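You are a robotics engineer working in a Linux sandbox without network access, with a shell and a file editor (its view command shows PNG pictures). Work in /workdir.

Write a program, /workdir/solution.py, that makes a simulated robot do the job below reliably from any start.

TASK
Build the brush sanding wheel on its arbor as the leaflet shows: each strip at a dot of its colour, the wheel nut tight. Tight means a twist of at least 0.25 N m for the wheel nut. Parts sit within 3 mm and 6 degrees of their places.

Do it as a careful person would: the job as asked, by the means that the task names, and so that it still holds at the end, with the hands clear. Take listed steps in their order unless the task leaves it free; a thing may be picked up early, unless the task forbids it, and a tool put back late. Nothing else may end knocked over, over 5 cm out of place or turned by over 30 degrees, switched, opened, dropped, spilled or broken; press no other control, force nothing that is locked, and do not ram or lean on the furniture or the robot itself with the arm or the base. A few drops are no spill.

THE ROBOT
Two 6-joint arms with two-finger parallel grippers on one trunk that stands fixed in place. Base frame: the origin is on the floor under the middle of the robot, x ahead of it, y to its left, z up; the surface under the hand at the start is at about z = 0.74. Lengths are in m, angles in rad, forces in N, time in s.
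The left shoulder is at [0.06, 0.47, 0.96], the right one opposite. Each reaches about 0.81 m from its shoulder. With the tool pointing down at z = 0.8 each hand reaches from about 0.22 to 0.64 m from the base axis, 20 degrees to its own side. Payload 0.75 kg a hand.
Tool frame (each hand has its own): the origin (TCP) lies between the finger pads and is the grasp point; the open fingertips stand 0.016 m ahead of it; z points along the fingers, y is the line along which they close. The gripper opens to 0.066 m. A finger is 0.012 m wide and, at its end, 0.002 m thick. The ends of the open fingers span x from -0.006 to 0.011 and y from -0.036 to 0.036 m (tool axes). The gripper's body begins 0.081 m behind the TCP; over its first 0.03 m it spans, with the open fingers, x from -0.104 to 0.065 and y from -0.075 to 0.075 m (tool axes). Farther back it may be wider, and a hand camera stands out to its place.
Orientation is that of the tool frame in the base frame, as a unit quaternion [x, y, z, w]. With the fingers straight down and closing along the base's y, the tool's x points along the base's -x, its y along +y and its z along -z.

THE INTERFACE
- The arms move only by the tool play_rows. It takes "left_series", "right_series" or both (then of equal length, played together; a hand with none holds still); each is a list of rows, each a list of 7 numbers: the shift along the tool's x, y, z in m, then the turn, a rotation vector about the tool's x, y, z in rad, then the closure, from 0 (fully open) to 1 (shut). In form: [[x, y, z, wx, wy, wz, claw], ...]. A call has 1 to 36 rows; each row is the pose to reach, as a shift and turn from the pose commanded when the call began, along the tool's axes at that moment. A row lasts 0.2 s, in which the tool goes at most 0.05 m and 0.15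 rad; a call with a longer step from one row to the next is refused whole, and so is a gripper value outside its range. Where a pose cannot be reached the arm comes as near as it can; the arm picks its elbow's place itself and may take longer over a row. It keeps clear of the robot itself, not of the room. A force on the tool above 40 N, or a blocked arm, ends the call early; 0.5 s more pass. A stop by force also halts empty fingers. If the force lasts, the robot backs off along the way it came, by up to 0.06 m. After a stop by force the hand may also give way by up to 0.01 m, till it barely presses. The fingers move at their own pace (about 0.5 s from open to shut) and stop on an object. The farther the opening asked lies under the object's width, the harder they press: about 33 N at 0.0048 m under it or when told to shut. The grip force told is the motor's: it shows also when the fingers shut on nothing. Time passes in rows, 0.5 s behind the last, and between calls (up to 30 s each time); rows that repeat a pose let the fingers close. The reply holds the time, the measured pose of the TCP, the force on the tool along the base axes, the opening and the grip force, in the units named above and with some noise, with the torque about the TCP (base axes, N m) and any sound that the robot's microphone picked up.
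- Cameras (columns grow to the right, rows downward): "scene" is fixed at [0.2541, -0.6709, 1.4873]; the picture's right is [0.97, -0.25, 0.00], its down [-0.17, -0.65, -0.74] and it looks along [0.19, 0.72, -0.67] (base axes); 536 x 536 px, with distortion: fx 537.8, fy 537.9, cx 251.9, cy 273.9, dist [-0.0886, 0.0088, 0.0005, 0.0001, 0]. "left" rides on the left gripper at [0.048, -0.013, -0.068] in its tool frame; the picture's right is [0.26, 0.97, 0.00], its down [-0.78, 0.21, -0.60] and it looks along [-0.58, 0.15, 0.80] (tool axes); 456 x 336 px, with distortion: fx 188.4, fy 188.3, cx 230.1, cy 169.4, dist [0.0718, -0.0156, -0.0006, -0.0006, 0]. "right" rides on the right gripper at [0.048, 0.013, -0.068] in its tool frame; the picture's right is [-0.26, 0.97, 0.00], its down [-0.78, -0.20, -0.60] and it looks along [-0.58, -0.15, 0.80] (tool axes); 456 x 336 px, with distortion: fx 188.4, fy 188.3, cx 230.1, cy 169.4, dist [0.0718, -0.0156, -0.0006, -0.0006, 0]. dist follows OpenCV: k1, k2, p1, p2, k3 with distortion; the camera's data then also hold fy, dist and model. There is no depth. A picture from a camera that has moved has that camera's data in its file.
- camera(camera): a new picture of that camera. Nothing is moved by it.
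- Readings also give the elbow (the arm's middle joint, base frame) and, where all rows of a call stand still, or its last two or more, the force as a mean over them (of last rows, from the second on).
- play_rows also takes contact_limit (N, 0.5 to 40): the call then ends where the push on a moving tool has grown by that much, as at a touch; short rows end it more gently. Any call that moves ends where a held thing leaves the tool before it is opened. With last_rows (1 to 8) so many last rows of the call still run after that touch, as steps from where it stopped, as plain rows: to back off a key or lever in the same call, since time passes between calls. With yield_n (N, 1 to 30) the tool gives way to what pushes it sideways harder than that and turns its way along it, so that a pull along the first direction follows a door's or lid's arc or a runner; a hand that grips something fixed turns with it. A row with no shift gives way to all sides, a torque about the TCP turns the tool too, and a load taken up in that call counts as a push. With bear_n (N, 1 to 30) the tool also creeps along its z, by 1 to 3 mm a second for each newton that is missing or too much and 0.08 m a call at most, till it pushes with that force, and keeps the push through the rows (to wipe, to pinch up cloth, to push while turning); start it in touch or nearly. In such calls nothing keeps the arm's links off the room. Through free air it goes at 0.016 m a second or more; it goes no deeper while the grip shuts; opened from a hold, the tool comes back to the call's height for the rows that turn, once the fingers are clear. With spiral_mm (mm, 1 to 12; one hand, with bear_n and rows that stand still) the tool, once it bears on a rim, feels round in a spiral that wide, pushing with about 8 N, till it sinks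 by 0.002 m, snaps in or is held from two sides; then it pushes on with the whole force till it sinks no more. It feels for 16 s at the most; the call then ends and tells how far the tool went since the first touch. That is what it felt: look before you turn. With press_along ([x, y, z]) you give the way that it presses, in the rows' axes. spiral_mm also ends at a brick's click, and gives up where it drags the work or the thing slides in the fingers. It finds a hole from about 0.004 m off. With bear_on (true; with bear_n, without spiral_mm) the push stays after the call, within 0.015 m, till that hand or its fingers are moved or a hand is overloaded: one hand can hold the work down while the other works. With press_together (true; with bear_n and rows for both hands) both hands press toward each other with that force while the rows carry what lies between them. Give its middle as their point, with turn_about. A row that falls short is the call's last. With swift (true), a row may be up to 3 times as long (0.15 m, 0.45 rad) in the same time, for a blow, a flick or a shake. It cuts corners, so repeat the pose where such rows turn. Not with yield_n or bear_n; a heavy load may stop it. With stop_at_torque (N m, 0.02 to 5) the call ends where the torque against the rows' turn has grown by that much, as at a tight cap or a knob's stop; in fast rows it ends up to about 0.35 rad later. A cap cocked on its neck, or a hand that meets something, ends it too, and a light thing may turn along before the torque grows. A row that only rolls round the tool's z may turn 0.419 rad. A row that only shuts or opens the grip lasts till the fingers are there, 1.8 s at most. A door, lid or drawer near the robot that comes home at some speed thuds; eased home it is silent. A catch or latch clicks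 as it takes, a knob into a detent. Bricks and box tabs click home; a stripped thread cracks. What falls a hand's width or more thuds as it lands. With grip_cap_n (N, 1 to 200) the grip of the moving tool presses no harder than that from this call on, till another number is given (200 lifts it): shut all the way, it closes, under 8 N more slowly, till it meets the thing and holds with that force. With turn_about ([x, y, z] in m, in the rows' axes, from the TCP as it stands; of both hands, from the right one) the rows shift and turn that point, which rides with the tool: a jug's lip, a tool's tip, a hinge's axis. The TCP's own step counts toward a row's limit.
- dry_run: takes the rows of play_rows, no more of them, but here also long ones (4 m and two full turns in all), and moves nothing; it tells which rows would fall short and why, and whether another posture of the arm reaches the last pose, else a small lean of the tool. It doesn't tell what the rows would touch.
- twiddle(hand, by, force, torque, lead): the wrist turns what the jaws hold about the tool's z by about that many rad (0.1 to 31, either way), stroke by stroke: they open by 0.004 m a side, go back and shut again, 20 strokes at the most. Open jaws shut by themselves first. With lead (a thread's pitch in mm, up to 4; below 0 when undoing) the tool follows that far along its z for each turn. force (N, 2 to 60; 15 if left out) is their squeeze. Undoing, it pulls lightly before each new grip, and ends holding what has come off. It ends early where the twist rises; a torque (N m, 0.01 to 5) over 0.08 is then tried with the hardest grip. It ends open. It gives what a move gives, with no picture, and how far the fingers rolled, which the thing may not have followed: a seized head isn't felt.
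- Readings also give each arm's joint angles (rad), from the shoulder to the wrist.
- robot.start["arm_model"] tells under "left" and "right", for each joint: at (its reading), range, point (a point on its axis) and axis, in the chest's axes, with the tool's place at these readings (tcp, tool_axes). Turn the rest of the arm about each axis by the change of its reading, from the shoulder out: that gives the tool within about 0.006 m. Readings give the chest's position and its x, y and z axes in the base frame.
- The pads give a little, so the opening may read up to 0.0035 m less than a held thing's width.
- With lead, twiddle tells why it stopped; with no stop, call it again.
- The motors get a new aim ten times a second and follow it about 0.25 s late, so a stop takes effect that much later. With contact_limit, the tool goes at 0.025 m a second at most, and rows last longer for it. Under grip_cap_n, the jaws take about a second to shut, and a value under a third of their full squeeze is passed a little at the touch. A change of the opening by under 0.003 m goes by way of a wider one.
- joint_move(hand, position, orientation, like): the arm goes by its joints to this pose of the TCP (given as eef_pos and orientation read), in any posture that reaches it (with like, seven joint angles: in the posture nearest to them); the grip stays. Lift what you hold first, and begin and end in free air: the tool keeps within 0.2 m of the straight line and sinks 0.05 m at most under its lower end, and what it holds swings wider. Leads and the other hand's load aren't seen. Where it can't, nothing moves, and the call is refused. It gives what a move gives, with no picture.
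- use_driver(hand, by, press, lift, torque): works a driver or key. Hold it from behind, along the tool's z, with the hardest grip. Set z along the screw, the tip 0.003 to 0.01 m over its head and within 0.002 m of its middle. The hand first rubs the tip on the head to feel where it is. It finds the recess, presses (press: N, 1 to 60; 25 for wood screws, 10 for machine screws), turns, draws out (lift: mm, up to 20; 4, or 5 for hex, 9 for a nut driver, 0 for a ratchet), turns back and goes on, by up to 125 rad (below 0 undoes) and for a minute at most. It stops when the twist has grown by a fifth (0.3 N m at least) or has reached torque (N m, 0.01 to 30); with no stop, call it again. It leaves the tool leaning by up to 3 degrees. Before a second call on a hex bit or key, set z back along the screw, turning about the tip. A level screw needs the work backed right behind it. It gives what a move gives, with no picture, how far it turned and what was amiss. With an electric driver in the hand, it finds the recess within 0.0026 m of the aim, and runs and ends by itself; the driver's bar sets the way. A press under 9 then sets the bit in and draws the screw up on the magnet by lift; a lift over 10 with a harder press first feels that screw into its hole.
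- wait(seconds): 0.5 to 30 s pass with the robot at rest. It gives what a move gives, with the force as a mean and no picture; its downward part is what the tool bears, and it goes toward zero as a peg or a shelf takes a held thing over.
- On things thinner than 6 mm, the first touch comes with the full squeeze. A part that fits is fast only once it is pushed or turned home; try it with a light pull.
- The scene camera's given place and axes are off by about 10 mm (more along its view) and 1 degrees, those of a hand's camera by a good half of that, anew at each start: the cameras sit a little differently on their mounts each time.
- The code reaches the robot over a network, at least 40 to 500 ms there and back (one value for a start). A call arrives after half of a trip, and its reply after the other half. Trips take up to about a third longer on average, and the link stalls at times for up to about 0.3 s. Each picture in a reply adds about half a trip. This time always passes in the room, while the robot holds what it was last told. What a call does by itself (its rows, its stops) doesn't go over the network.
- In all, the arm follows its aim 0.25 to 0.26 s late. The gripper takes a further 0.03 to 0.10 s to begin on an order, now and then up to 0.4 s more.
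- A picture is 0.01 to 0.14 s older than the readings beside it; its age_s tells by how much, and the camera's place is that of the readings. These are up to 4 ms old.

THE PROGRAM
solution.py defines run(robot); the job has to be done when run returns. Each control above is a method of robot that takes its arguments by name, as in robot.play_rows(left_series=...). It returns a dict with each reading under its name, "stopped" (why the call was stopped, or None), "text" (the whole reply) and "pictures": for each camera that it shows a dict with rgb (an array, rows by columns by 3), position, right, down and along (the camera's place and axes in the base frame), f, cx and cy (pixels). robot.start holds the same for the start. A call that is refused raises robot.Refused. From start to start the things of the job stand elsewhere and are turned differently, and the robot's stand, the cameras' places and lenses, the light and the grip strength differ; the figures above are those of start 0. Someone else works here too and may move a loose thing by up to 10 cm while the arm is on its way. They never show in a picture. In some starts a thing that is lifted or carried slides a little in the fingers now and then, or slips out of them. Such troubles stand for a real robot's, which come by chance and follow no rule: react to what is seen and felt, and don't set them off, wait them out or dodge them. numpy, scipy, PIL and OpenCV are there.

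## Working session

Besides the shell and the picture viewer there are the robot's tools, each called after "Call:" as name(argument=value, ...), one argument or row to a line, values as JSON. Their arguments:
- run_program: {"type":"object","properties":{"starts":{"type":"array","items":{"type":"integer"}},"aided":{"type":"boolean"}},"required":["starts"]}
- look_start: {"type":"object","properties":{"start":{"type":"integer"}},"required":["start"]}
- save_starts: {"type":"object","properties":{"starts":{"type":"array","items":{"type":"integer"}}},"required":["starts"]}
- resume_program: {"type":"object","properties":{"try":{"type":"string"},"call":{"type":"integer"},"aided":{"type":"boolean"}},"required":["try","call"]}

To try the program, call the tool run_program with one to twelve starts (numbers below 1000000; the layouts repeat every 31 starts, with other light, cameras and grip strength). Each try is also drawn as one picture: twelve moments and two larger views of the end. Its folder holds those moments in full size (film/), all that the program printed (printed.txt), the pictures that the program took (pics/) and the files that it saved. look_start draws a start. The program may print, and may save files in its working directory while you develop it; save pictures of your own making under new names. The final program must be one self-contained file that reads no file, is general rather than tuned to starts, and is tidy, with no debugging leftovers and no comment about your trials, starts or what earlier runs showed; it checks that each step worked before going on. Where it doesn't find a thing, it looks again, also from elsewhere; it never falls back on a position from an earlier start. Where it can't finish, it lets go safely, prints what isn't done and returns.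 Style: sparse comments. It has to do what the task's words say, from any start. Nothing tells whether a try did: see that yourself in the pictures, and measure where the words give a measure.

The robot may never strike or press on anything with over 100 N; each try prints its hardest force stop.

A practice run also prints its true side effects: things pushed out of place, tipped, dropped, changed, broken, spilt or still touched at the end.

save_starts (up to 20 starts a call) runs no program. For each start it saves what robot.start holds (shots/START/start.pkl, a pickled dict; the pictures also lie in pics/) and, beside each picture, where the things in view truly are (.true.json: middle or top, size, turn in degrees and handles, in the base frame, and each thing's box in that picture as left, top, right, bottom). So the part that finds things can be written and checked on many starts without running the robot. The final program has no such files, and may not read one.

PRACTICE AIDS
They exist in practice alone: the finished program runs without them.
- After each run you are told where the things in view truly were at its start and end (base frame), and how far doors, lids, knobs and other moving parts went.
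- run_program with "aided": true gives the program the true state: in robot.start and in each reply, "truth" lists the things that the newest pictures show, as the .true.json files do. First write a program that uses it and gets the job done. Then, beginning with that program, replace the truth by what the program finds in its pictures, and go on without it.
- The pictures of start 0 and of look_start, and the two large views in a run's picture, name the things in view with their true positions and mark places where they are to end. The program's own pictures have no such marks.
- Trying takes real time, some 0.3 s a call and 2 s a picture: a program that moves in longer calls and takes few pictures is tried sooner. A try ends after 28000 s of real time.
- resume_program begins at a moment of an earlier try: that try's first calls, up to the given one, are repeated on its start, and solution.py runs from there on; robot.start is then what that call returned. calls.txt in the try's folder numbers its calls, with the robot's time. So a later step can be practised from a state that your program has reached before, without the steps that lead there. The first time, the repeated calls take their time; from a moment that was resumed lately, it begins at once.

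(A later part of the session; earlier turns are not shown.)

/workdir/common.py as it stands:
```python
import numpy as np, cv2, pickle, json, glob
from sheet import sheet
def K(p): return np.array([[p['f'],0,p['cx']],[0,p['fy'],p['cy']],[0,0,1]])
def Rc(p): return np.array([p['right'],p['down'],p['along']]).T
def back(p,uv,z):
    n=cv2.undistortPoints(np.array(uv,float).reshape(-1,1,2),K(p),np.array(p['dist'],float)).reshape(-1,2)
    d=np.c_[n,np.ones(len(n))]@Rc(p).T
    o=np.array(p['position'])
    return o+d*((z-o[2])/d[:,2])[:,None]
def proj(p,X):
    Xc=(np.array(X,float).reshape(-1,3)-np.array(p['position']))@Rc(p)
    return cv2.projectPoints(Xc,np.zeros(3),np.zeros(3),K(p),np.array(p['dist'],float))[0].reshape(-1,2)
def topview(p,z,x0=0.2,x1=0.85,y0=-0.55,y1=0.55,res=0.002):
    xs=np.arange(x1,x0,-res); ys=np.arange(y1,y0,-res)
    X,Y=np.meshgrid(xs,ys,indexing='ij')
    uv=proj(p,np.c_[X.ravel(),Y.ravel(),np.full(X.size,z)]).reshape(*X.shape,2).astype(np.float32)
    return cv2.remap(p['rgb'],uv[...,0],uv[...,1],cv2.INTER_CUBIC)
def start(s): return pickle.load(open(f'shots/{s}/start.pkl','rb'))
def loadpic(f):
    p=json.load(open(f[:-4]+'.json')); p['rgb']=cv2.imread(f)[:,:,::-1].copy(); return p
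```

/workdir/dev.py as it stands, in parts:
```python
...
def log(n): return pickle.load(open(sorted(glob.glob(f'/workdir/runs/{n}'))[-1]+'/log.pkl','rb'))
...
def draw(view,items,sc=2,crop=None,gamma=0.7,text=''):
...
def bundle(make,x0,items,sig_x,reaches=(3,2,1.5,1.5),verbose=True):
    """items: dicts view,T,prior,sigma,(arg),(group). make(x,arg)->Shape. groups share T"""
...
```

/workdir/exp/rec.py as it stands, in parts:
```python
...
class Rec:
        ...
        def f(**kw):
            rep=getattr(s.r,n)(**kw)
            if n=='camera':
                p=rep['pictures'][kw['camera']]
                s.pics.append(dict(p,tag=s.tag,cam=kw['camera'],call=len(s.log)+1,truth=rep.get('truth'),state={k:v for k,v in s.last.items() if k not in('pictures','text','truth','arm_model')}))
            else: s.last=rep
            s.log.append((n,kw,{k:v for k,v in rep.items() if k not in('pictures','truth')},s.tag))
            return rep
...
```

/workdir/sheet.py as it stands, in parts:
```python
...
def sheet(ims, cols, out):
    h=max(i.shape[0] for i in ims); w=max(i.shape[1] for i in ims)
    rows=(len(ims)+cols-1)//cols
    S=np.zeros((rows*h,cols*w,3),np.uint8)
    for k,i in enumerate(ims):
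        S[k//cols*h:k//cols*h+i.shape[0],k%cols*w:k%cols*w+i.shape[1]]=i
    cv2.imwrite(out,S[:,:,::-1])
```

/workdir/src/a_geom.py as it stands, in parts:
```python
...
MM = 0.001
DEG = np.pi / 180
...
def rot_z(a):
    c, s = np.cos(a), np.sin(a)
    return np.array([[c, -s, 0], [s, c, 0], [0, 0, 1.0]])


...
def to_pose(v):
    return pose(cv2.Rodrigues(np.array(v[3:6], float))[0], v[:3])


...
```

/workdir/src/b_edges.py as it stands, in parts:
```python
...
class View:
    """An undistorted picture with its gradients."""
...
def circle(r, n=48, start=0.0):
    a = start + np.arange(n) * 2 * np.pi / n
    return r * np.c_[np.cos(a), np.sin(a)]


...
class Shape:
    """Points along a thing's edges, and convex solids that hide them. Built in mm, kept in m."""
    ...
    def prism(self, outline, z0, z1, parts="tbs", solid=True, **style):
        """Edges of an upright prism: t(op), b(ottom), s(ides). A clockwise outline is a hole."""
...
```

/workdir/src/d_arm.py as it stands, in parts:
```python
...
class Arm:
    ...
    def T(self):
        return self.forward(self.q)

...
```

```bash
cd /workdir && cat build.py exp/rec.py exp/tail.py exp/e1.py dev.py mock.py
```

```text
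import sys,glob
s='\n\n'.join(open(f).read().strip()+'\n' for f in sorted(glob.glob('/workdir/src/*.py')))
if len(sys.argv)>1:
    s+='\n\n'+open('/workdir/exp/rec.py').read()+'\n\n'+open(f'/workdir/exp/{sys.argv[1]}.py').read()+'\n\n'+open('/workdir/exp/tail.py').read()
open('/workdir/solution.py','w').write(s)
import pickle as _pk, time as _time, traceback as _tb
class Rec:
    def __init__(s,r): s.r=r; s.start=r.start; s.Refused=r.Refused; s.log=[]; s.pics=[]; s.tag=''; s.last=r.start; s.extra={}
    def __getattr__(s,n):
        def f(**kw):
            rep=getattr(s.r,n)(**kw)
            if n=='camera':
                p=rep['pictures'][kw['camera']]
                s.pics.append(dict(p,tag=s.tag,cam=kw['camera'],call=len(s.log)+1,truth=rep.get('truth'),state={k:v for k,v in s.last.items() if k not in('pictures','text','truth','arm_model')}))
            else: s.last=rep
            s.log.append((n,kw,{k:v for k,v in rep.items() if k not in('pictures','truth')},s.tag))
            return rep
        return f
    def save(s): _pk.dump({'log':s.log,'pics':s.pics,'extra':s.extra},open('log.pkl','wb'))
np.set_printoptions(linewidth=200,suppress=True,precision=2)
def run(robot):
    r=Rec(robot)
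    try: experiment(r)
    except Exception: print(_tb.format_exc()[-900:])
    finally: r.save()
class Kind: pass
class Th:
    def __init__(s,T,bl): s.T=T; s.bl=bl
    def blocks(s): return s.bl
def upright(T): return shift(*T[:3,3])@turn(yaw_of(T))
def gB(side,th): return pose(leaning(side*np.pi/2,th),(0.025,0,0.051))@shift(z=-0.007)
def gA(out,th): return pose(leaning(0 if out else np.pi,th),(0.012,0,0.052))@shift(z=-0.007)
def see(r,arm,guess,sig,tag,rad=0.008):
    r.tag=tag; v=arm.look(); f=refine(v,STRIP,guess,sig,rad,(0.94,0.97,1,1.03,1.06)); r.extra.setdefault('strip',[]).append((len(r.pics)-1,inv(v.T)@guess,f.T))
    print(tag,round(f.score,2),f.count,to_vec(inv(guess)@v.T@f.T)*1000); return v,v.T@f.T
def experiment(r):
    c=Cell(r); r.tag='survey'; c.begin(); c.survey(); c.park()
    print(c.plate[:3,3]*1000,yaw_of(c.plate),c.misses,[a.offsets*1000 for a in c.arms],r.last['t'])
    r.extra.update(plate=c.plate,offsets=[a.offsets for a in c.arms],mounts=[a.mount for a in c.arms])
    tr=r.start['truth']; P=c.plate
    c.fixed=[Block(P,PLATE_TOP+.005,.012,(.048,.048)),Block(P,STUD_TOP,0.01),Block(shift(P[0,3]+0.42,0.05,TABLE),0.29,half=(0.28,0.2))]
    c.fixed+=[Block(shift(*t['centre'][:2],0),t['foot_top_z'][1],0.03) for t in tr if 'strip' not in t['name']]
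    c.fixed+=[Block(shift(*t['centre'][:2],0)@turn(t['yaw']*DEG),0.808,0.0,(0.027,0.003)) for t in tr if 'strip' in t['name']]
    spots=[(x,y) for x in (0.36,0.33,0.39,0.42) for y in np.arange(-0.15,0.2,0.02)]
    for arm,name in zip(c.arms,('coarse','fine')):
        spot=max(spots,key=lambda p:min(min(b.distance(np.array([*p,0.75])) for b in c.fixed),0.09)-0.05*abs(p[1]+0.08*arm.sign))
        t=min((t for t in tr if name in t['name']),key=lambda t:t['centre'][0])
        S=shift(*t['centre'][:2],0.748)@turn(t['yaw']*DEG)@shift(-0.025)
        for b,sl in ((np.pi,0.9),(np.pi+0.9*arm.sign,0.5)):
            a,T=c.viewpoint(apply(S,[0.025,0,0.04]),0.14,[arm],b,sl)
            if a: c.travel(arm,T); see(r,arm,S,[.01,.01,.002,.03,.02,.05],'rack')
        G=next(g for g in (gB(-1,th) for th in (0.6,0.5,0.7,0.4,0.3,0.2,0.8)) if arm.slack(S@g)>0.05 and arm.slack(S@g@shift(z=-0.04))>0.05)
        c.travel(arm,S@G@shift(z=-0.04)); v,S=see(r,arm,S,[.01,.01,.002,.03,.02,.05],'pre'); S=upright(S)
        arm.line(S@G,0.012); print('settle',arm.settle(S@G)*1000); see(r,arm,S,[.003]*3+[.03]*3,'at',0.003)
        print('width',arm.grip(0)); see(r,arm,S,[.003]*3+[.05]*3,'shut',0.003)
        arm.line(shift(z=0.035)@S@G,0.008); v,H=see(r,arm,arm.T@inv(G),[.003]*3+[.08]*3,'up',0.004); H=inv(v.tool)@H; print(arm.width)
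        if arm.width<0.04: continue
        home=np.arctan2(arm.shoulder[1]-spot[1],arm.shoulder[0]-spot[0])
        S=shift(*spot,TABLE)@turn(home+np.pi/2+0.5*arm.sign)@shift(-0.025)
        arm.line(shift(z=0.05)@arm.T)
        c.travel(arm,shift(z=0.04)@S@inv(H)); v,H=see(r,arm,arm.T@H,[.003]*3+[.08]*3,'carried',0.004); H=inv(v.tool)@H
        for n,(G,w) in enumerate(((gB(-1,1.05),OPEN),(gA(False,0.5),0.024),(None,0))):
            arm.line(shift(z=0.004)@S@inv(H),0.012); print('settle',arm.settle(shift(z=0.002)@S@inv(H))*1000)
            arm.nudge(shift(z=-0.002)@S@inv(H)); print('down',to_vec(inv(S)@arm.T@H)*1000)
            w0=arm.width; arm.play([arm.command]*3,[1-min(w0+d,OPEN)/OPEN for d in (0.004,0.008,0.014)])
            see(r,arm,S,[.003]*3+[.05]*3,'let',0.003)
            arm.line(arm.T@shift(z=-0.045),0.012); v,S=see(r,arm,S,[.01,.01,.002,.03,.02,.05],'stands'); S=upright(S)
            print([t for t in r.pics[-1]['truth'] if 'strip' in t['name'] and np.hypot(*(np.array(t['centre'][:2])-spot))<0.06])
            if G is None: break
            if arm.slack(S@G)<0 or arm.slack(S@G@shift(z=-0.04))<0: print('unreachable',n); G=gB(-1,0.4); w=OPEN
            arm.line(shift(z=0.04)@arm.T)
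            c.travel(arm,shift(z=0.04)@S@G@shift(z=-0.04),w); arm.line(S@G@shift(z=-0.04)); v,S=see(r,arm,S,[.01,.01,.002,.03,.02,.05],'pre'); S=upright(S)
            arm.line(S@G,0.012); print('settle',arm.settle(S@G)*1000); print('width',arm.grip(0))
            arm.line(shift(z=0.035)@S@G,0.008); v,H=see(r,arm,arm.T@inv(G),[.003]*3+[.08]*3,'up',0.004); H=inv(v.tool)@H
            S[2,3]=TABLE
        c.fixed.append(Block(S,0.06,0.05))
        arm.line(shift(z=0.05)@arm.T)
    c.park()
import sys,glob,pickle,json,os,time
for _f in sorted(glob.glob('/workdir/src/*.py')):
    exec(compile(open(_f).read(),_f,'exec'))
from sheet import sheet
np.set_printoptions(linewidth=200,suppress=True,precision=3)
def start(s): return pickle.load(open(f'/workdir/shots/{s}/start.pkl','rb'))
def log(n): return pickle.load(open(sorted(glob.glob(f'/workdir/runs/{n}'))[-1]+'/log.pkl','rb'))
def rd(r,h): return pose(Rotation.from_quat(r[h+'_orientation']).as_matrix(),r[h+'_eef_pos'])
def draw(view,items,sc=2,crop=None,gamma=0.7,text=''):
    im=(255*(view.rgb/255)**gamma).astype(np.uint8)
    x0,y0,x1,y1=crop or (0,0,im.shape[1],im.shape[0])
    im=cv2.resize(im[y0:y1,x0:x1],None,fx=sc,fy=sc,interpolation=cv2.INTER_CUBIC)
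    for n,(sh,T) in enumerate(items):
        k,uv,nr,d=sh.visible(view,T)
        for u in uv: cv2.circle(im,tuple((((u-[x0,y0]+0.5)*sc-0.5)*16).round().astype(int).tolist()),10,[(0,255,0),(255,255,0),(0,255,255),(255,0,255)][n%4],-1,cv2.LINE_AA,4)
    cv2.putText(im,text,(3,12),0,0.42,(255,128,0),1,cv2.LINE_AA)
    return im
def bundle(make,x0,items,sig_x,reaches=(3,2,1.5,1.5),verbose=True):
    """items: dicts view,T,prior,sigma,(arg),(group). make(x,arg)->Shape. groups share T"""
    x=np.array(x0,float); n=len(x)
    groups={}
    for i,it in enumerate(items): groups.setdefault(it.get('group',i),[]).append(it)
    for reach in reaches:
        cache={}
        def shapes(arg):
            if arg not in cache:
                cache[arg]=(make(x,arg),[make(x+np.eye(n)[j]*1e-5,arg).rows[:,:3] for j in range(n)])
            return cache[arg]
        H=np.diag(np.array(sig_x,float)**-2.); g=H@(np.array(x0)-x); back=[]; E=[]
        for G in groups.values():
            T=G[0]['T']; held=np.diag(np.array(G[0]['sigma'],float)**-2)
            A=held.copy(); B=np.zeros((6,n)); b=held@to_vec(inv(T)@G[0]['prior'])
            for it in G:
                v=it['view']; sh,ds=shapes(it.get('arg'))
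                k,uv,nr,dark=sh.visible(v,T)
                if len(k)<6: continue
                off,cl=match_edges(v,uv,nr,dark,reach)
                w=cl*sh.rows[k,14]*np.clip(1-(off/(reach+0.3))**2,0,None)**2/0.64
                J=pixel_jacobian(v,T,sh.rows[k,:3],nr)
                Jx=np.array([((v.project(apply(T,d[k]))-uv)*nr).sum(1)/1e-5 for d in ds]).T
                A+=(J.T*w)@J; B+=(J.T*w)@Jx; b+=J.T@(w*off); H+=(Jx.T*w)@Jx; g+=Jx.T@(w*off); E.append((off,w))
            Ai=np.linalg.inv(A); H-=B.T@Ai@B; g-=B.T@Ai@b; back.append((G,Ai,B,b))
        dx=np.linalg.solve(H,g); x=x+dx
        for G,Ai,B,b in back:
            T=G[0]['T']@to_pose(Ai@(b-B@dx))
            for it in G: it['T']=T
        o=np.concatenate([e[0] for e in E]); w=np.concatenate([e[1] for e in E])
        if verbose: print(reach,'rms',np.sqrt((w*o*o).sum()/w.sum()).round(3),x.round(2))
    if verbose: print('sd',np.sqrt(np.diag(np.linalg.inv(H))).round(2))
    return x
class _R: pass
def arms_of(st):
    r=_R(); r.start=start(st); return [Arm(r,'left'),Arm(r,'right')]
def mkview(arms,p):
    arm=arms[p['cam']=='right']; v=View(p); v.arm=arm; v.width=p['state'][p['cam']+'_gripper_width']; v.q=arm.inverse(v.given@arm.given_mount@PADS); arm.place(v); return v
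def cal(name):
    L=log(name); arms=arms_of(int(name.split('start')[1])%31) if 'start' not in L['extra'] else None
    if arms is None:
        r=_R(); r.start=L['extra']['start']; arms=[Arm(r,'left'),Arm(r,'right')]
    for a,o,m in zip(arms,L['extra']['offsets'],L['extra']['mounts']): a.offsets=o; a.mount=m
    return L,arms
def mosaic(views,z=TABLE,cell=0.002):
    best=None
    for v in views:
        rgb,seen,P=ground_map(v,z,(0.52,0.03),(0.33,0.56),cell); d=np.where(seen,np.linalg.norm(P-v.T[:3,3],axis=-1)**2/(v.T[2,3]-z),9)
        if best is None: best=np.full(d.shape,8.); im=np.zeros(rgb.shape)
        m=d<best; best[m]=d[m]; im[m]=rgb[m]
    return im[::-1,::-1].astype(np.uint8).copy()
import sys,os,pickle,runpy,json
from kin import *
class Mock:
    class Refused(Exception): pass
    def __init__(s,n):
        s.start=pickle.load(open(f'/workdir/shots/{n}/start.pkl','rb')); s.T={h:rd(s.start,h) for h in SG}; s.q={h:q6(s.start,h) for h in SG}; s.c={h:0 for h in SG}; s.t=0
        s.start['truth']=json.load(open(f'/workdir/shots/{n}/pics/000_scene.true.json'))
        s.X={}
        for h in SG:
            p=s.start['pictures'][h]; s.X[h]=np.linalg.inv(s.T[h])@pose(np.array([p['right'],p['down'],p['along']]).T,p['position'])
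    def rep(s):
        r={k:v for k,v in s.start.items() if k!='arm_model'}; r['text']=''; r['t']=s.t
        for h in SG:
            r[h+'_eef_pos']=s.T[h][:3,3].tolist(); r[h+'_orientation']=Rot.from_matrix(s.T[h][:3,:3]).as_quat().tolist(); r[h+'_joint angles']=np.insert(s.q[h],2,0).tolist(); r[h+'_gripper_width']=0.066*(1-s.c[h])
        return r
    def set(s,h,T,like=None):
        like=s.q[h] if like is None else like
        q=min((ik(h,T,f) for f in (0,1)),key=lambda q:np.abs(q-like).sum())
        if (q<LO).any() or (q>HI).any(): print('LIMIT',h,q.round(2))
        s.T[h]=T; s.q[h]=q
    def joint_move(s,hand,position,orientation,like=None):
        s.set(hand,pose(Rot.from_quat(orientation).as_matrix(),position),None if like is None else np.delete(like,2)); return s.rep()
    def play_rows(s,**kw):
        for h in SG:
            R=kw.get(h+'_series')
            if R:
                assert len(R)<=36; T0=s.T[h]; p=np.zeros(6); s.t+=0.2*len(R)+0.7
                for r in R:
                    r=np.array(r); assert 0<=r[6]<=1 and np.linalg.norm(r[:3]-p[:3])<=0.05 and (Rot.from_rotvec(p[3:]).inv()*Rot.from_rotvec(r[3:6])).magnitude()<=0.15,(r,p); p=r[:6]
                    s.set(h,T0@pose(Rot.from_rotvec(r[3:6]).as_matrix(),r[:3])); s.c[h]=r[6]
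        return s.rep()
    def camera(s,camera):
        p=dict(s.start['pictures'][camera]); C=s.T[camera]@s.X[camera]
        p.update(position=C[:3,3],right=C[:3,0],down=C[:3,1],along=C[:3,2]); print('look',camera,s.T[camera][:3,3].round(3),s.T[camera][:3,2].round(2),s.q[camera].round(2),round(s.t))
        return {'pictures':{camera:p},'truth':s.start['truth']}
    def wait(s,seconds): return s.rep()
if __name__=='__main__':
    m=Mock(int(sys.argv[1])); f=runpy.run_path('/workdir/solution.py')['run']; os.chdir('/tmp'); f(m)
```

View /workdir/start0/pics/000_scene.png

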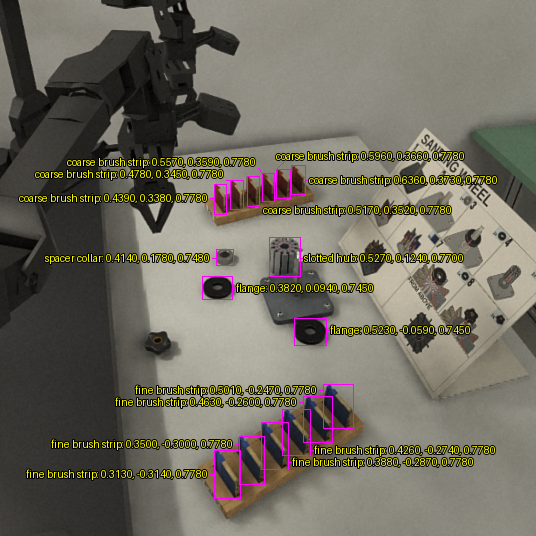

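```bash
cd /workdir && python3 -c "
import json
for t in json.load(open('shots/0/pics/000_scene.true.json')): print(t)
" | cut -c1-330; cat sheet.py sh.py; ls runs/010_start14; cat exp/e2.py
```

```text
time_s
things
import sys, pickle, numpy as np, cv2
def sheet(ims, cols, out):
    h=max(i.shape[0] for i in ims); w=max(i.shape[1] for i in ims)
    rows=(len(ims)+cols-1)//cols
    S=np.zeros((rows*h,cols*w,3),np.uint8)
    for k,i in enumerate(ims):
        S[k//cols*h:k//cols*h+i.shape[0],k%cols*w:k%cols*w+i.shape[1]]=i
    cv2.imwrite(out,S[:,:,::-1])
import sys,glob
from common import *
# usage: sh.py run scale cols sel[:crop] ...   sel = tag or index or a-b
d=sorted(glob.glob(f'runs/{sys.argv[1]}*'))[-1]; sc=float(sys.argv[2]); cols=int(sys.argv[3])
P=pickle.load(open(d+'/log.pkl','rb'))['pics']
ims=[]
for n in sys.argv[4:]:
    crop=None
    if ':' in n: n,c=n.split(':'); crop=list(map(int,c.split(',')))
    if n[0].isdigit():
        a=list(map(int,n.split('-'))); idx=range(a[0],a[-1]+1)
    else: idx=[i for i,p in enumerate(P) if p['tag']==n]
    for k in idx:
        i=P[k]['rgb']
        if crop: i=i[crop[1]:crop[3],crop[0]:crop[2]]
        i=cv2.resize(i,None,fx=sc,fy=sc,interpolation=cv2.INTER_CUBIC if sc>1 else cv2.INTER_AREA)
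        cv2.putText(i,f"{k} {P[k]['tag']}",(3,14),0,0.5,(255,255,0),1); ims.append(i)
sheet(ims,cols,'v/a.png')
calls.txt
film
film.png
log.pkl
pics
printed.txt
solution.py
def gB(side,th): return pose(leaning(side*np.pi/2,th),(0.025,0,0.051))@shift(z=-0.007)
def experiment(r):
    out=open('out.txt','w'); c=Cell(r); c.begin(); rng=np.random.default_rng(0)
    c.fixed=[Block(shift(z=TABLE),0.1,half=(2,2))]
    L=c.arms[0]
    for y in (0.45,0.35,0.25,0.15,0.0):
        res=[]
        for z in (0.78,0.85,0.95,1.05):
            A=pose(leaning(np.pi/2,0.5),(0.33,y,z))@inv(PADS)
            rows=[[*to_vec(inv(L.command)@shift(-0.01*k)@A).tolist(),0.] for k in range(30)]
            t=r.dry_run(left_series=rows)['text']; res.append(t[:110].replace('\n',' '))
        print(y,res,file=out)
    for arm,slot,th in ((c.arms[0],210,0.8),(c.arms[0],0,1.05),(c.arms[1],300,0.9)):
        T=shift(0.50,0.03,0.90)@turn(slot*DEG)@shift(0.022)@gB(1 if slot==0 else -1,th)
        c.travel(arm,T); q0=arm.inverse(T); dq=q0-arm.inverse(shift(z=0.004)@T); way=np.where(dq<0,-1.,1.)
        J=np.array([(arm.forward(q0+1e-5*e)[:3,3]-T[:3,3])/1e-5 for e in np.eye(6)]).T
        d=np.abs(arm.lag(q0,np.ones(6))-arm.lag(q0,np.zeros(6)))
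        print(arm.side,q0.round(2),dq*1000,file=out)
        for name in ('step','slow','dither','vert'):
            E=[]
            for k in range(6):
                q=q0+rng.uniform(-1,1,6)*0.002; back=way*np.array([8,12,12,14,14,14])*1e-3; z=np.zeros(6)
                if name=='step': O=[arm.order(q-back,-way)]*2+[arm.order(q-back*0.5,way),arm.order(q,way)]
                if name=='slow': O=[arm.order(q-back,-way)]*2+[arm.order(q-back*f,way) for f in (1,.75,.5,.25,0)]
                if name=='dither': O=[arm.order(q+way*d*a,z) for a in (1.8,-1.5,1.25,-1.05,0.9,-0.7,0.5,-0.3,0)]
                if name=='vert': O=[arm.order(q-back-dq*1.5,-way)]*2+[arm.order(q-dq*1.5-back*0.4,way)]+[arm.order(q-dq*f,way) for f in (1.5,1,0.5,0)]
                arm.play(O); e1=arm.q-q; arm.take(r.wait(seconds=2.0)); E.append(np.r_[e1,J@e1,J@(arm.q-q-e1)]*1000)
            E=np.array(E); print(name,'mean',E.mean(0).round(1),'\n      sd',E[1:].std(0).round(2),file=out)
    out.close()
```

```bash
cd /workdir && python3 sh.py 009_start14 2 2 39-41 && python3 -c "
import json
d=json.load(open('shots/0/pics/000_scene.true.json'))
for t in d['things']: print(t)
" | cut -c1-300 | grep -v strip; python3 -c "
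from dev import *
L=log('010_start14'); print(L['pics'][3]['truth'][:3])"
```

```text
{'name': 'spacer collar', 'centre': [0.414, 0.178, 0.748], 'size': [0.036, 0.036, 0.016], 'yaw': -41.0, 'tilt': 0, 'foot_top_z': [0.74, 0.756], 'box': [216, 249, 233, 265]}
{'name': 'flange', 'centre': [0.382, 0.094, 0.745], 'size': [0.058, 0.058, 0.01], 'yaw': -7.0, 'tilt': 0, 'foot_top_z': [0.74, 0.75], 'box': [202, 276, 232, 299]}
{'name': 'flange', 'centre': [0.523, -0.059, 0.745], 'size': [0.058, 0.058, 0.01], 'yaw': 138.0, 'tilt': 0, 'foot_top_z': [0.74, 0.75], 'box': [294, 318, 326, 345]}
{'name': 'slotted hub', 'centre': [0.527, 0.124, 0.77], 'size': [0.058, 0.058, 0.06], 'yaw': -1.0, 'tilt': 0, 'foot_top_z': [0.74, 0.8], 'box': [269, 237, 300, 276]}
[{'name': 'spacer collar', 'centre': [0.426, -0.017, 0.748], 'size': [0.036, 0.036, 0.016], 'yaw': -178.0, 'tilt': 0, 'foot_top_z': [0.74, 0.756]}, {'name': 'flange', 'centre': [0.547, 0.143, 0.745], 'size': [0.058, 0.058, 0.01], 'yaw': -2.0, 'tilt': 0, 'foot_top_z': [0.74, 0.75]}, {'name': 'flange', 'centre': [0.544, -0.169, 0.745], 'size': [0.058, 0.058, 0.01], 'yaw': 51.0, 'tilt': 0, 'foot_top_z': [0.74, 0.75]}]
```

View /workdir/v/a.png

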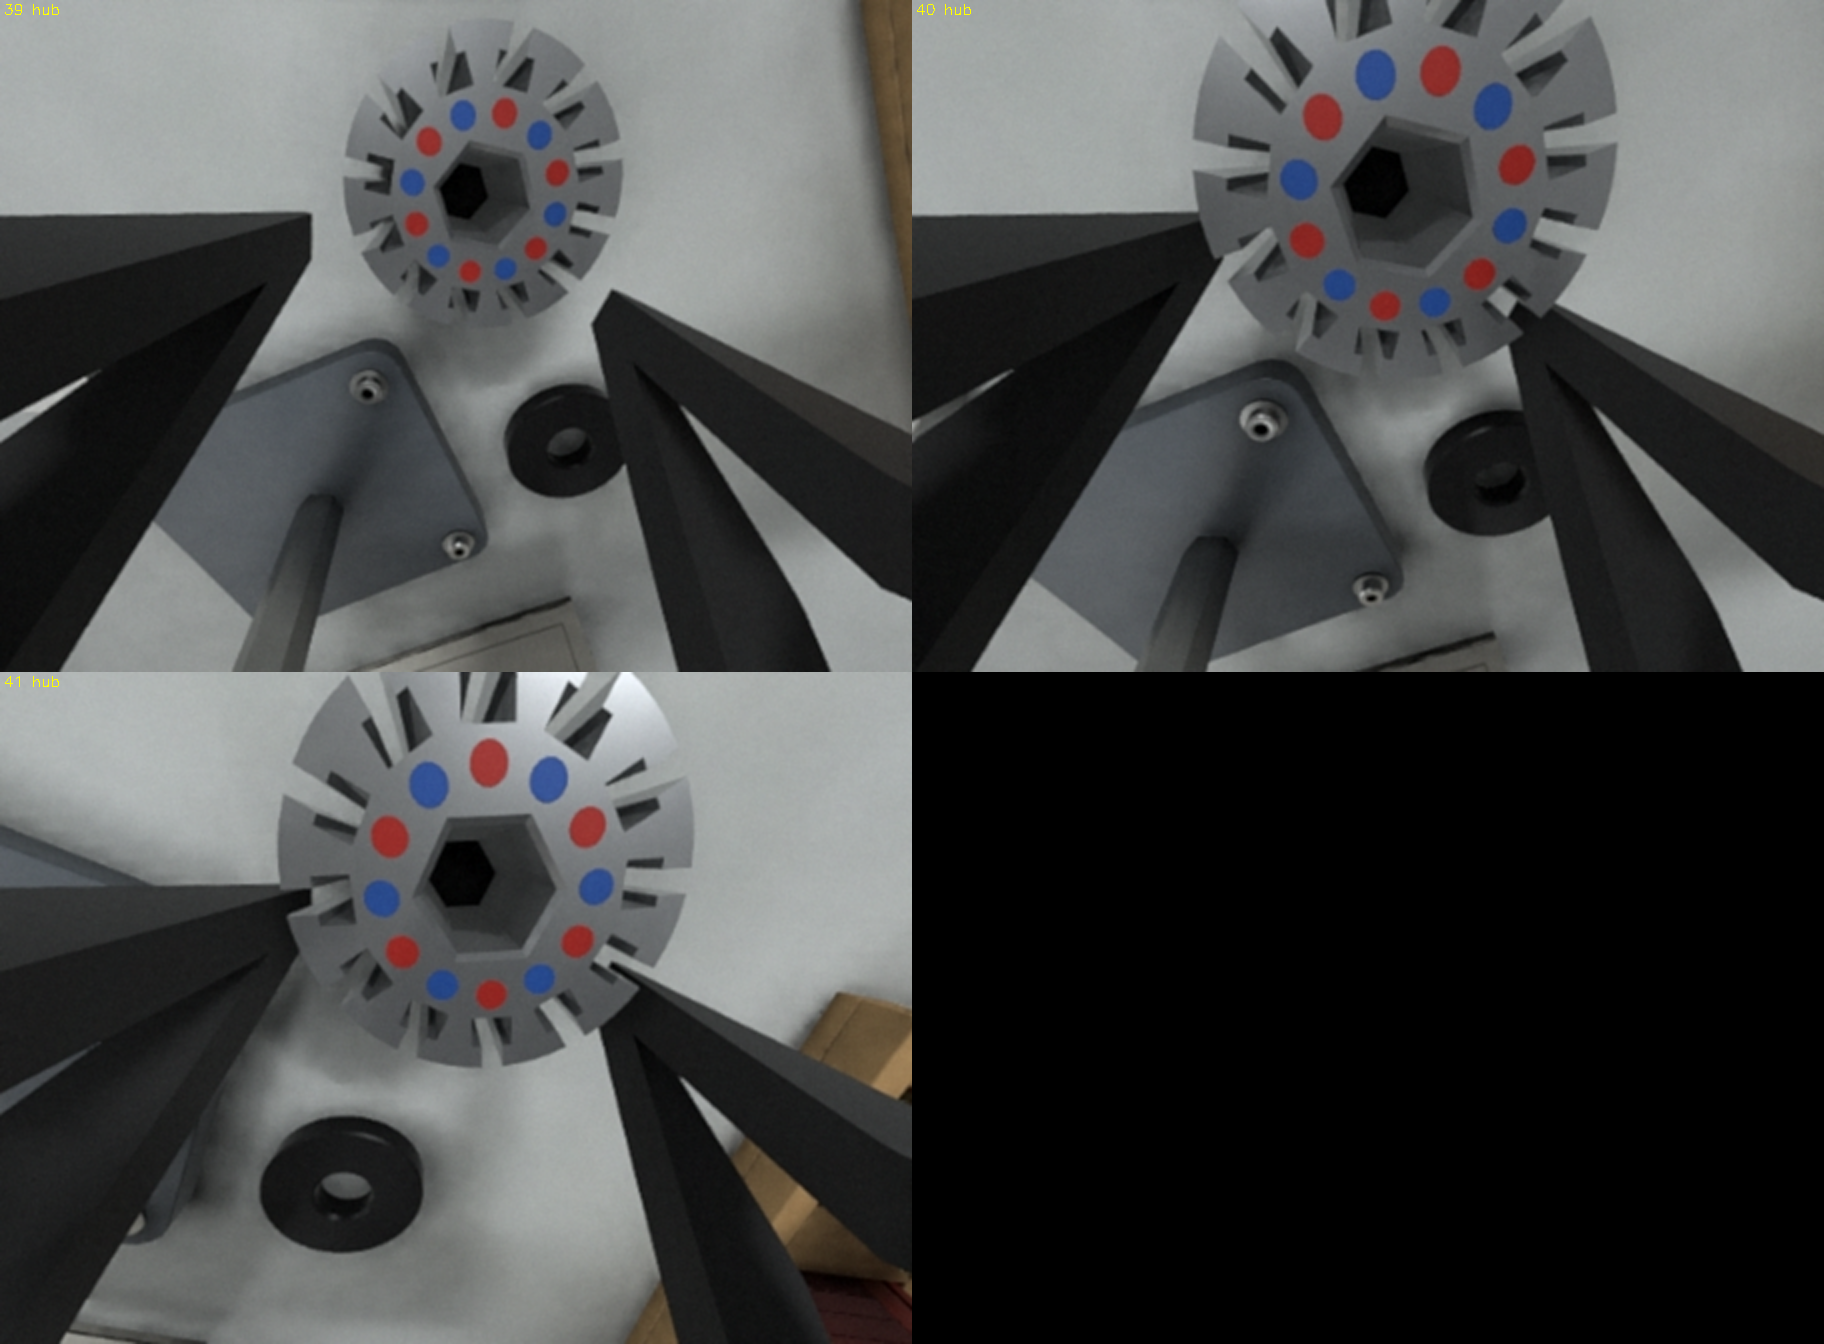

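```bash
cd /workdir && cat > meas9.py <<'E'
from dev import *
L=log('009_start14'); P=L['pics']
def make(x,arg=None):
    rd,rr,r0,r1,hw,nw,af=x
    s=Shape(1.5); 
    for k in range(12):
        R=rot_z(k*np.pi/6)[:2,:2]
        s.prism((circle(rd,10)+[rr,0])@R.T,0,60,'t',solid=False)
    out=[]
    for k in range(12):
        R=rot_z(k*np.pi/6)[:2,:2]; e=np.sqrt(29**2-nw**2)
        slot=np.array([[e,-nw],[r1,-nw],[r1,-hw],[r0,-hw],[r0,hw],[r1,hw],[r1,nw],[e,nw]]+[[29*np.cos(a),29*np.sin(a)] for a in (11*DEG,19*DEG)])
        out.append(slot@R.T)
    s.prism(np.concatenate(out),0,60,'t',solid=False)
    s.prism(circle(af/3**.5,6)[::-1],0,60,'t',solid=False)
    return s
items=[]
for i in (39,40,41):
    v=View(P[i]); rgb=v.rgb
    c=rgb[...,0]-rgb[...,2]
    pts=[]
    for sgn in (1,-1):
        m=((sgn*c>45)&(np.abs(rgb[...,0]-rgb[...,1])>(45 if sgn>0 else 20))).astype(np.uint8)
        n,lab,st,ce=cv2.connectedComponentsWithStats(m)
        pts+=[(ce[k],sgn) for k in range(1,n) if 50<st[k,4]<500 and st[k,4]>0.6*st[k,2]*st[k,3]]
    uv=np.array([p[0] for p in pts]); sg=np.array([p[1] for p in pts]); m=uv.mean(0); a=np.arctan2(*(uv-m).T[::-1]); o=np.argsort(-a); uv,sg=uv[o],sg[o]
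    if sg[0]>0: uv,sg=np.roll(uv,1,0),np.roll(sg,1)
    print(len(uv),sg)
    X=np.c_[circle(15.5,12),np.full(12,60)]*MM
    K=np.array([[v.f[0],0,v.c[0]],[0,v.f[1],v.c[1]],[0,0,1]])
    ok,rv,tv=cv2.solvePnP(X,uv,K,None,flags=cv2.SOLVEPNP_SQPNP); T=to_pose(np.r_[tv.ravel(),rv.ravel()])
    items.append(dict(view=v,T=T,prior=T,sigma=[.01]*3+[.1]*3))
x=bundle(make,[2.5,15.5,19.6,24.8,3.25,1.8,19.5],items,[2]*7,(4,3,2,2,1.5,1.5))
sheet([draw(it['view'],[(make(x),it['T'])],3,(120,0,360,220)) for it in items[1:]],2,'v/a.png')
E
python3 meas9.py
```

```text
12 [-1  1 -1  1 -1  1 -1  1 -1  1 -1  1]
12 [-1  1 -1  1 -1  1 -1  1 -1  1 -1  1]
12 [-1  1 -1  1 -1  1 -1  1 -1  1 -1  1]
4 rms 0.427 [ 2.57 15.49 19.52 24.69  3.31  1.72 19.46]
3 rms 0.27 [ 2.57 15.5  19.52 24.69  3.32  1.72 19.54]
2 rms 0.219 [ 2.57 15.5  19.53 24.69  3.33  1.73 19.58]
2 rms 0.218 [ 2.57 15.5  19.53 24.69  3.33  1.73 19.58]
1.5 rms 0.206 [ 2.57 15.5  19.53 24.69  3.33  1.73 19.58]
1.5 rms 0.205 [ 2.57 15.5  19.53 24.69  3.33  1.73 19.58]
sd [0.01 0.02 0.03 0.04 0.02 0.02 0.05]
```

View /workdir/v/a.png

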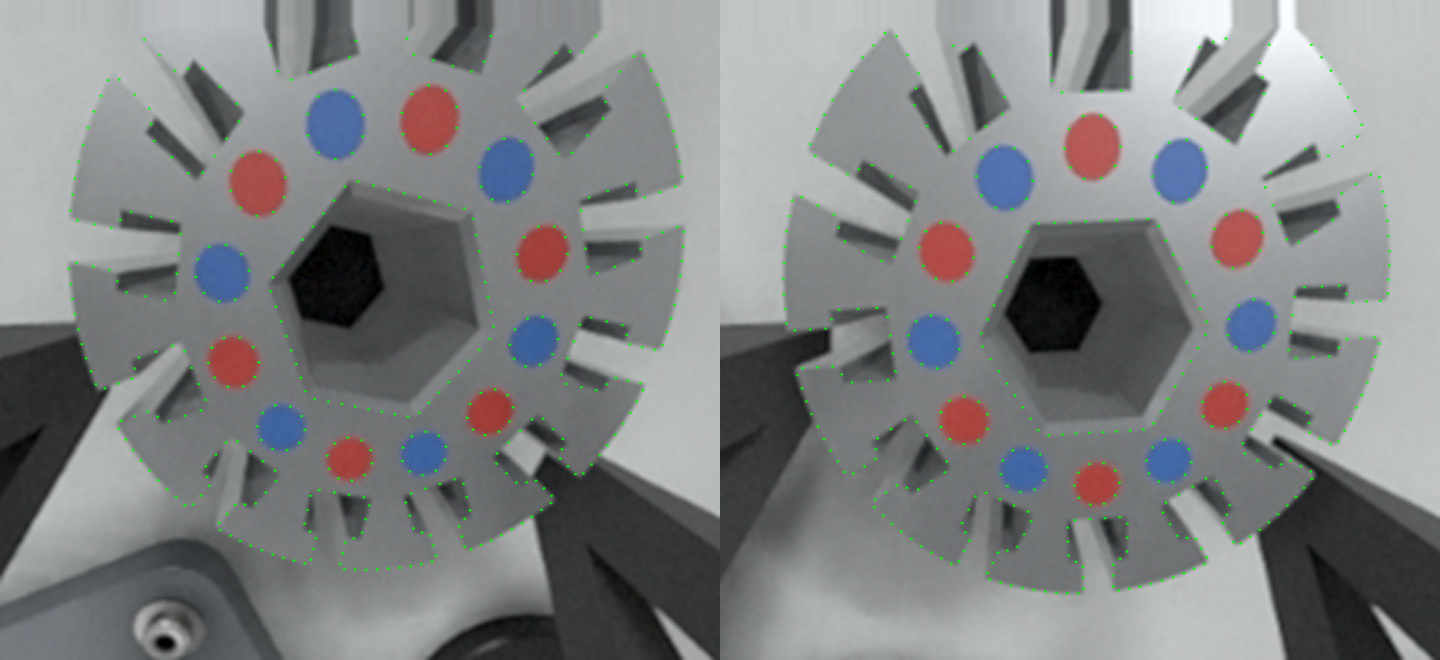

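```bash
cd /workdir && python3 sh.py 008_start14 1 3 32-37; ls runs/008_start14
```

```text
calls.txt
film
film.png
log.pkl
pics
printed.txt
solution.pyTraceback (most recent call last):
  File "/workdir/sh.py", line 14, in <module>
    i=P[k]['rgb']
      ~^^^
IndexError: list index out of range
```

View /workdir/v/a.png

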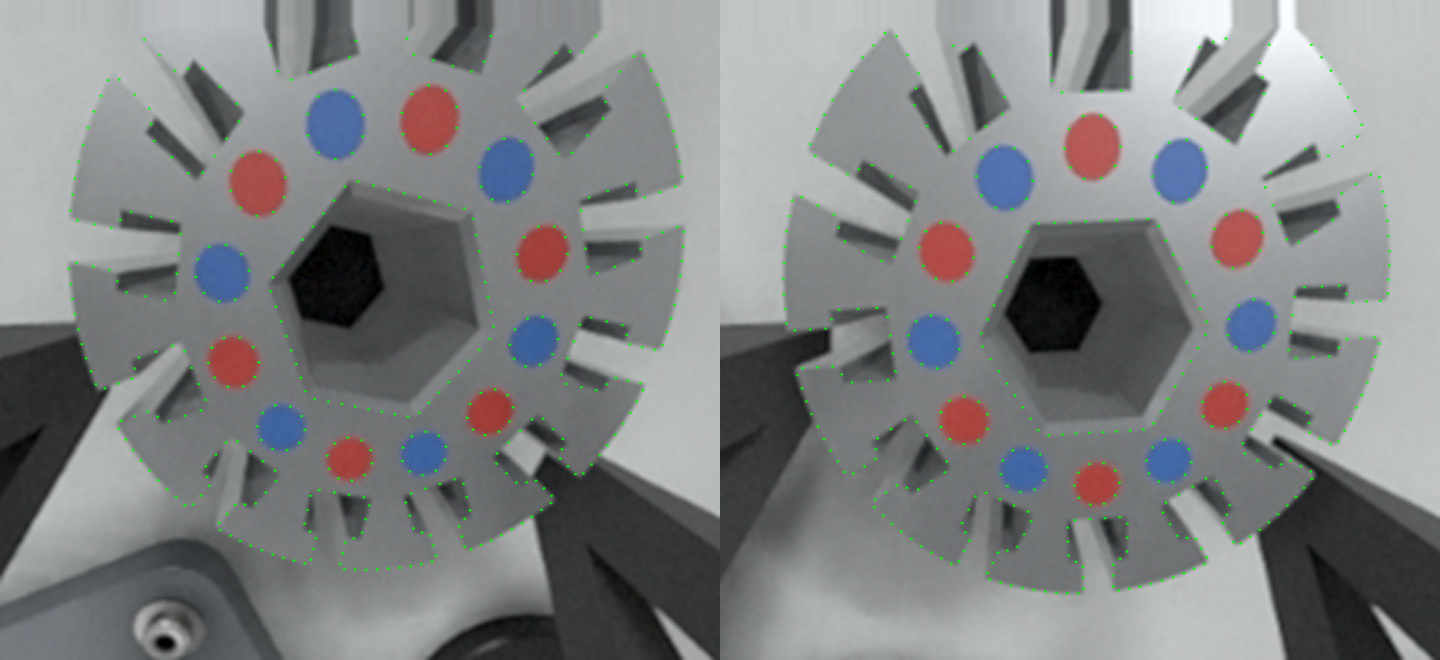

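```bash
cd /workdir && python3 -c "
from dev import *
for n in ('008_start14','009_start14'):
    L=log(n); print(n,[(i,p['tag']) for i,p in enumerate(L['pics'])])
"; ls runs/008_start14/pics | grep png | tr '\n' ' '
```

```text
008_start14 [(0, 'hub'), (1, 'hub'), (2, 'hub'), (3, 'pre'), (4, 'pre'), (5, 'at'), (6, 'shut'), (7, 'up'), (8, 'shown'), (9, 'strip'), (10, 'strip'), (11, 'strip'), (12, '')]
009_start14 [(0, ''), (1, 'fing'), (2, 'fing'), (3, 'fing'), (4, 'fing'), (5, 'fing'), (6, 'base'), (7, 'base'), (8, 'base'), (9, 'base'), (10, 'base'), (11, 'base'), (12, 'base'), (13, 'base'), (14, 'base'), (15, 'base'), (16, 'base'), (17, 'base'), (18, 'base'), (19, 'base'), (20, 'fing'), (21, 'fing'), (22, 'fing'), (23, 'fing'), (24, 'fing'), (25, 'base'), (26, 'base'), (27, 'base'), (28, 'base'), (29, 'base'), (30, 'base'), (31, 'base'), (32, 'base'), (33, 'base'), (34, 'base'), (35, 'base'), (36, 'base'), (37, 'base'), (38, 'base'), (39, 'hub'), (40, 'hub'), (41, 'hub'), (42, 'pre'), (43, 'at'), (44, 'shut'), (45, 'up'), (46, 'shown'), (47, 'strip'), (48, 'strip'), (49, 'shown'), (50, 'strip'), (51, 'strip')]
000_left.png 000_right.png 000_scene.png 004_left.png 010_left.png 016_left.png 020_left.png 025_left.png 030_left.png 032_left.png 034_left.png 037_left.png 039_right.png 042_right.png 044_right.png 045_scene.png 
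```

```bash
cd /workdir && python3 -c "
from dev import *
L=log('010_start14'); print([(i,p['tag']) for i,p in enumerate(L['pics'])][24:])
" && python3 sh.py 010_start14 1 4 24-35
```

```text
[(24, 'rack'), (25, 'rack'), (26, 'pre'), (27, 'at'), (28, 'shut'), (29, 'up'), (30, 'carried'), (31, 'let'), (32, 'stands'), (33, 'pre'), (34, 'up'), (35, 'let'), (36, 'stands'), (37, 'pre'), (38, 'up'), (39, 'let'), (40, 'stands'), (41, 'rack'), (42, 'rack'), (43, 'pre'), (44, 'at'), (45, 'shut'), (46, 'up'), (47, 'carried'), (48, 'let'), (49, 'stands'), (50, 'pre'), (51, 'up'), (52, 'let'), (53, 'stands'), (54, 'pre'), (55, 'up'), (56, 'let'), (57, 'stands')]
```

View /workdir/v/a.png

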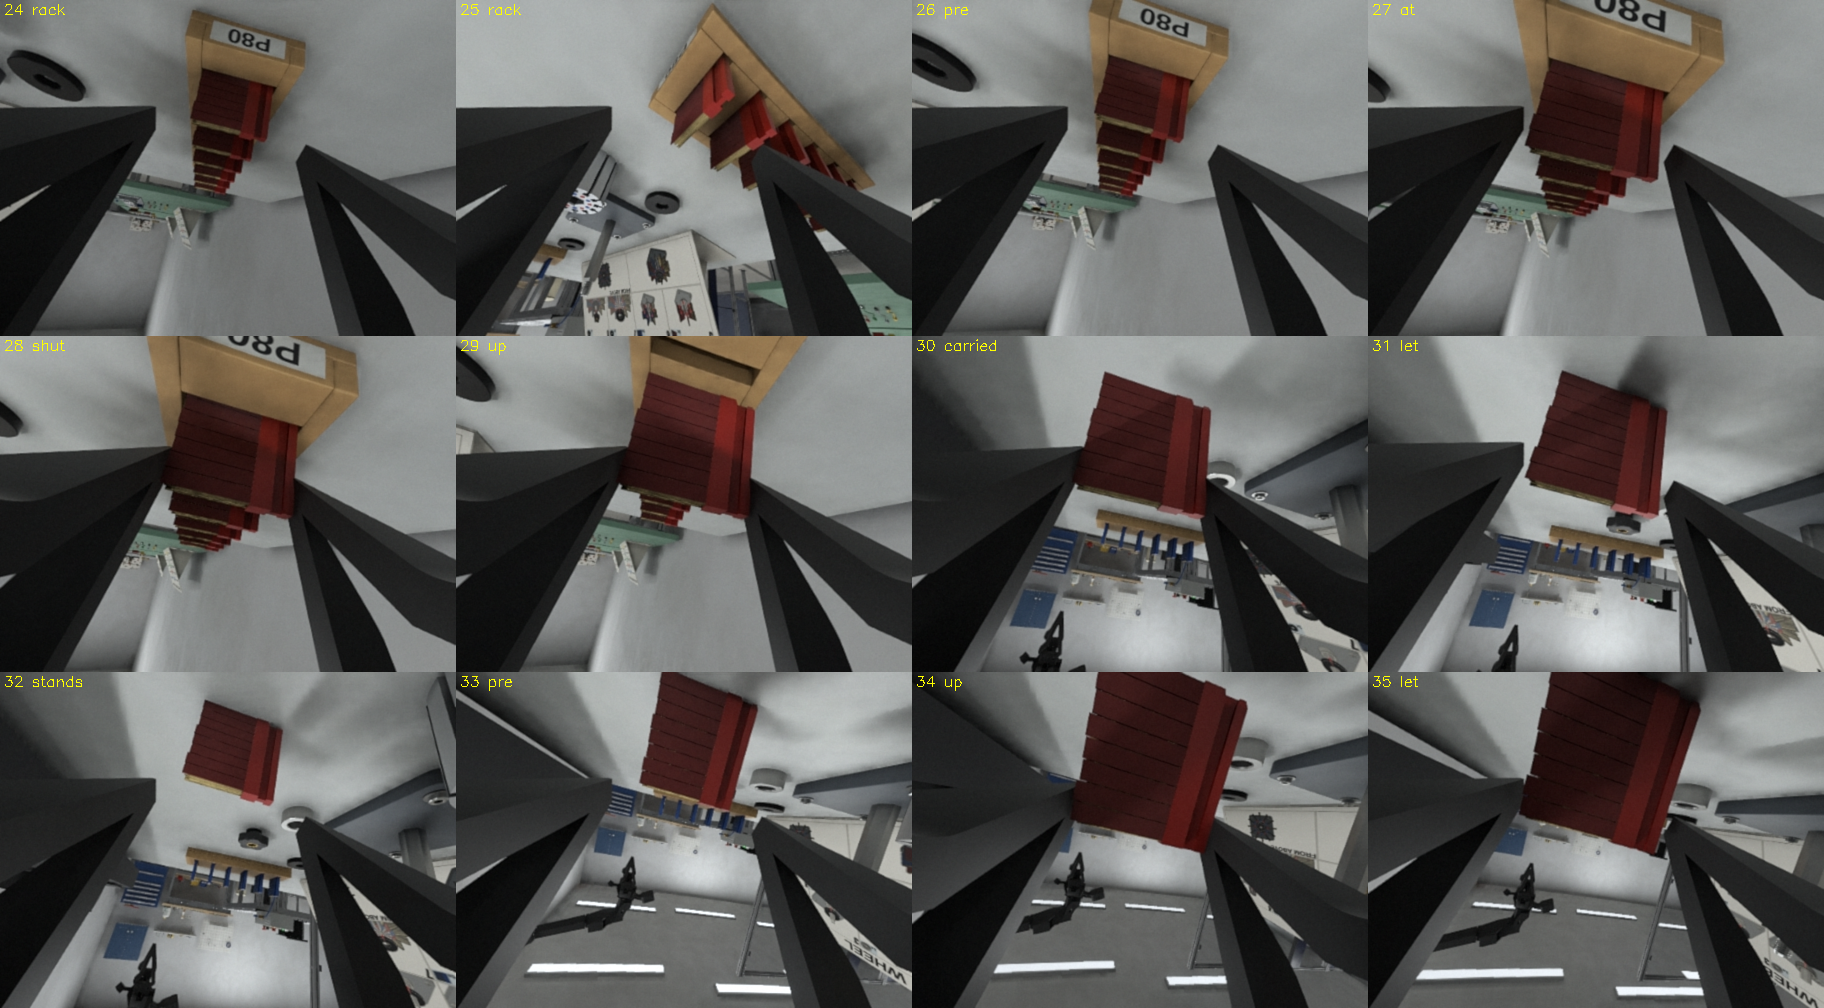

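```bash
cd /workdir && cat meas8.py; python3 -c "
from dev import *
L=log('010_start14'); print([t for t in L['pics'][32]['truth'] if 'strip' in t['name']][:2])
ims=[]
for n,i,c in (('010_start14',30,(150,20,320,200)),('010_start14',34,(150,0,340,190)),('010_start14',47,(130,20,310,200)),('010_start14',36,(150,0,330,180)),('010_start14',38,(150,0,330,200)),('010_start14',55,(130,0,310,200))):
    v=View(log(n)['pics'][i]); ims.append(draw(v,[],3,c,0.6,str(i)))
sheet(ims,3,'v/a.png')
"
```

```text
from dev import *
arms=arms_of(14); P=log('009_start14')['pics']
for arm in arms: arm.fit_mount([mkview(arms,p) for p in P if p['cam']==arm.side and p['tag']=='fing'][:3])
arms[0].offsets=np.array([12,-15,20,-20,-43,28])*1e-3; arms[1].offsets=np.array([-9,-10,17,34,-44,2])*1e-3
def strip(x,arg=None):
    bx,by,nx,ny,hx,hy,L,c1,c2,z0,z1,t=x
    s=Shape(1.5)
    half=[(bx,-by),(bx,-ny),(nx,-ny),(nx,-hy),(hx,-hy),(hx,hy),(nx,hy),(nx,ny),(bx,ny),(bx,by),(-bx,by),(-bx,-by)]
    s.prism(np.array(half),4,60,'ts',solid=False)
    s.prism(rectangle(nx,hx,-hy,hy),0,60,'b'); s.prism(rectangle(-bx+t,bx-t,-by+t,by-t),0,4,'b')
    s.solid(rectangle(-bx,bx,-by,by),4,60); s.solid(rectangle(bx,nx,-ny,ny),0,60)
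    s.spacing=3; s.prism(rectangle(hx,L,-c1,c2),z0,z1,weight=0.6)
    return s
x0=[2,2.65,7.5,1.2,16,3.5,52,2.3,2.3,1,59,0.6]
if __name__=='__main__':
  sh=strip(x0); items=[]
  T0=shift(0.429,0.312,0.748)@turn(-79*DEG)@shift(-0.025)
  print([t for t in P[42]['truth'] if 'coarse' in t['name']][:2])
  V=mkview(arms,P[44]); G=inv(V.tool)@T0
  for k in (42,43,45,46,47,48,49,50,51):
    V=mkview(arms,P[k]); g=T0
    if k>=45:
        arms[0].take(P[k]['state']); g=arms[0].T@G
        if P[k]['cam']=='right': V.blockers.append((inv(V.T)@arms[0].T,finger_shape(0.006).solids))
    f=max((refine(V,sh,g@shift(0.025,0,0.05)@pose(rot_y(a))@shift(-0.025,0,-0.05),[.01]*3+[.05]*3,0.012,(0.9,0.95,1,1.05,1.1)) for a in(-0.04,0,0.04)),key=lambda f:f.score)
    print(k,round(f.score,2),f.count,to_vec(inv(g)@V.T@f.T)*1000)
    if k==45: G=inv(V.tool)@V.T@f.T
    items.append(dict(view=V,T=f.T,prior=inv(V.T)@g,sigma=[.01]*3+[.05]*3))
  x=bundle(strip,x0,items,[.5,.5,2,.5,2,.3,1,1,1,1,1,.5],(3,3,2,2,1.5,1.5,1.5))
  sheet([draw(items[i]['view'],[(strip(x),items[i]['T'])],3,c) for i,c in ((0,(190,25,300,165)),(3,(190,40,300,180)),(4,(180,125,290,265)),(5,(200,125,310,265)),(7,(190,125,300,265)),(8,(190,125,300,265)))],3,'v/a.png')
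[{'name': 'coarse brush strip', 'centre': [0.323, 0.067, 0.77], 'size': [0.054, 0.007, 0.06], 'yaw': -175.0, 'tilt': 1, 'foot_top_z': [0.739, 0.8]}, {'name': 'coarse brush strip', 'centre': [0.469, 0.32, 0.778], 'size': [0.054, 0.007, 0.06], 'yaw': -79.0, 'tilt': 1, 'foot_top_z': [0.747, 0.808]}]
```

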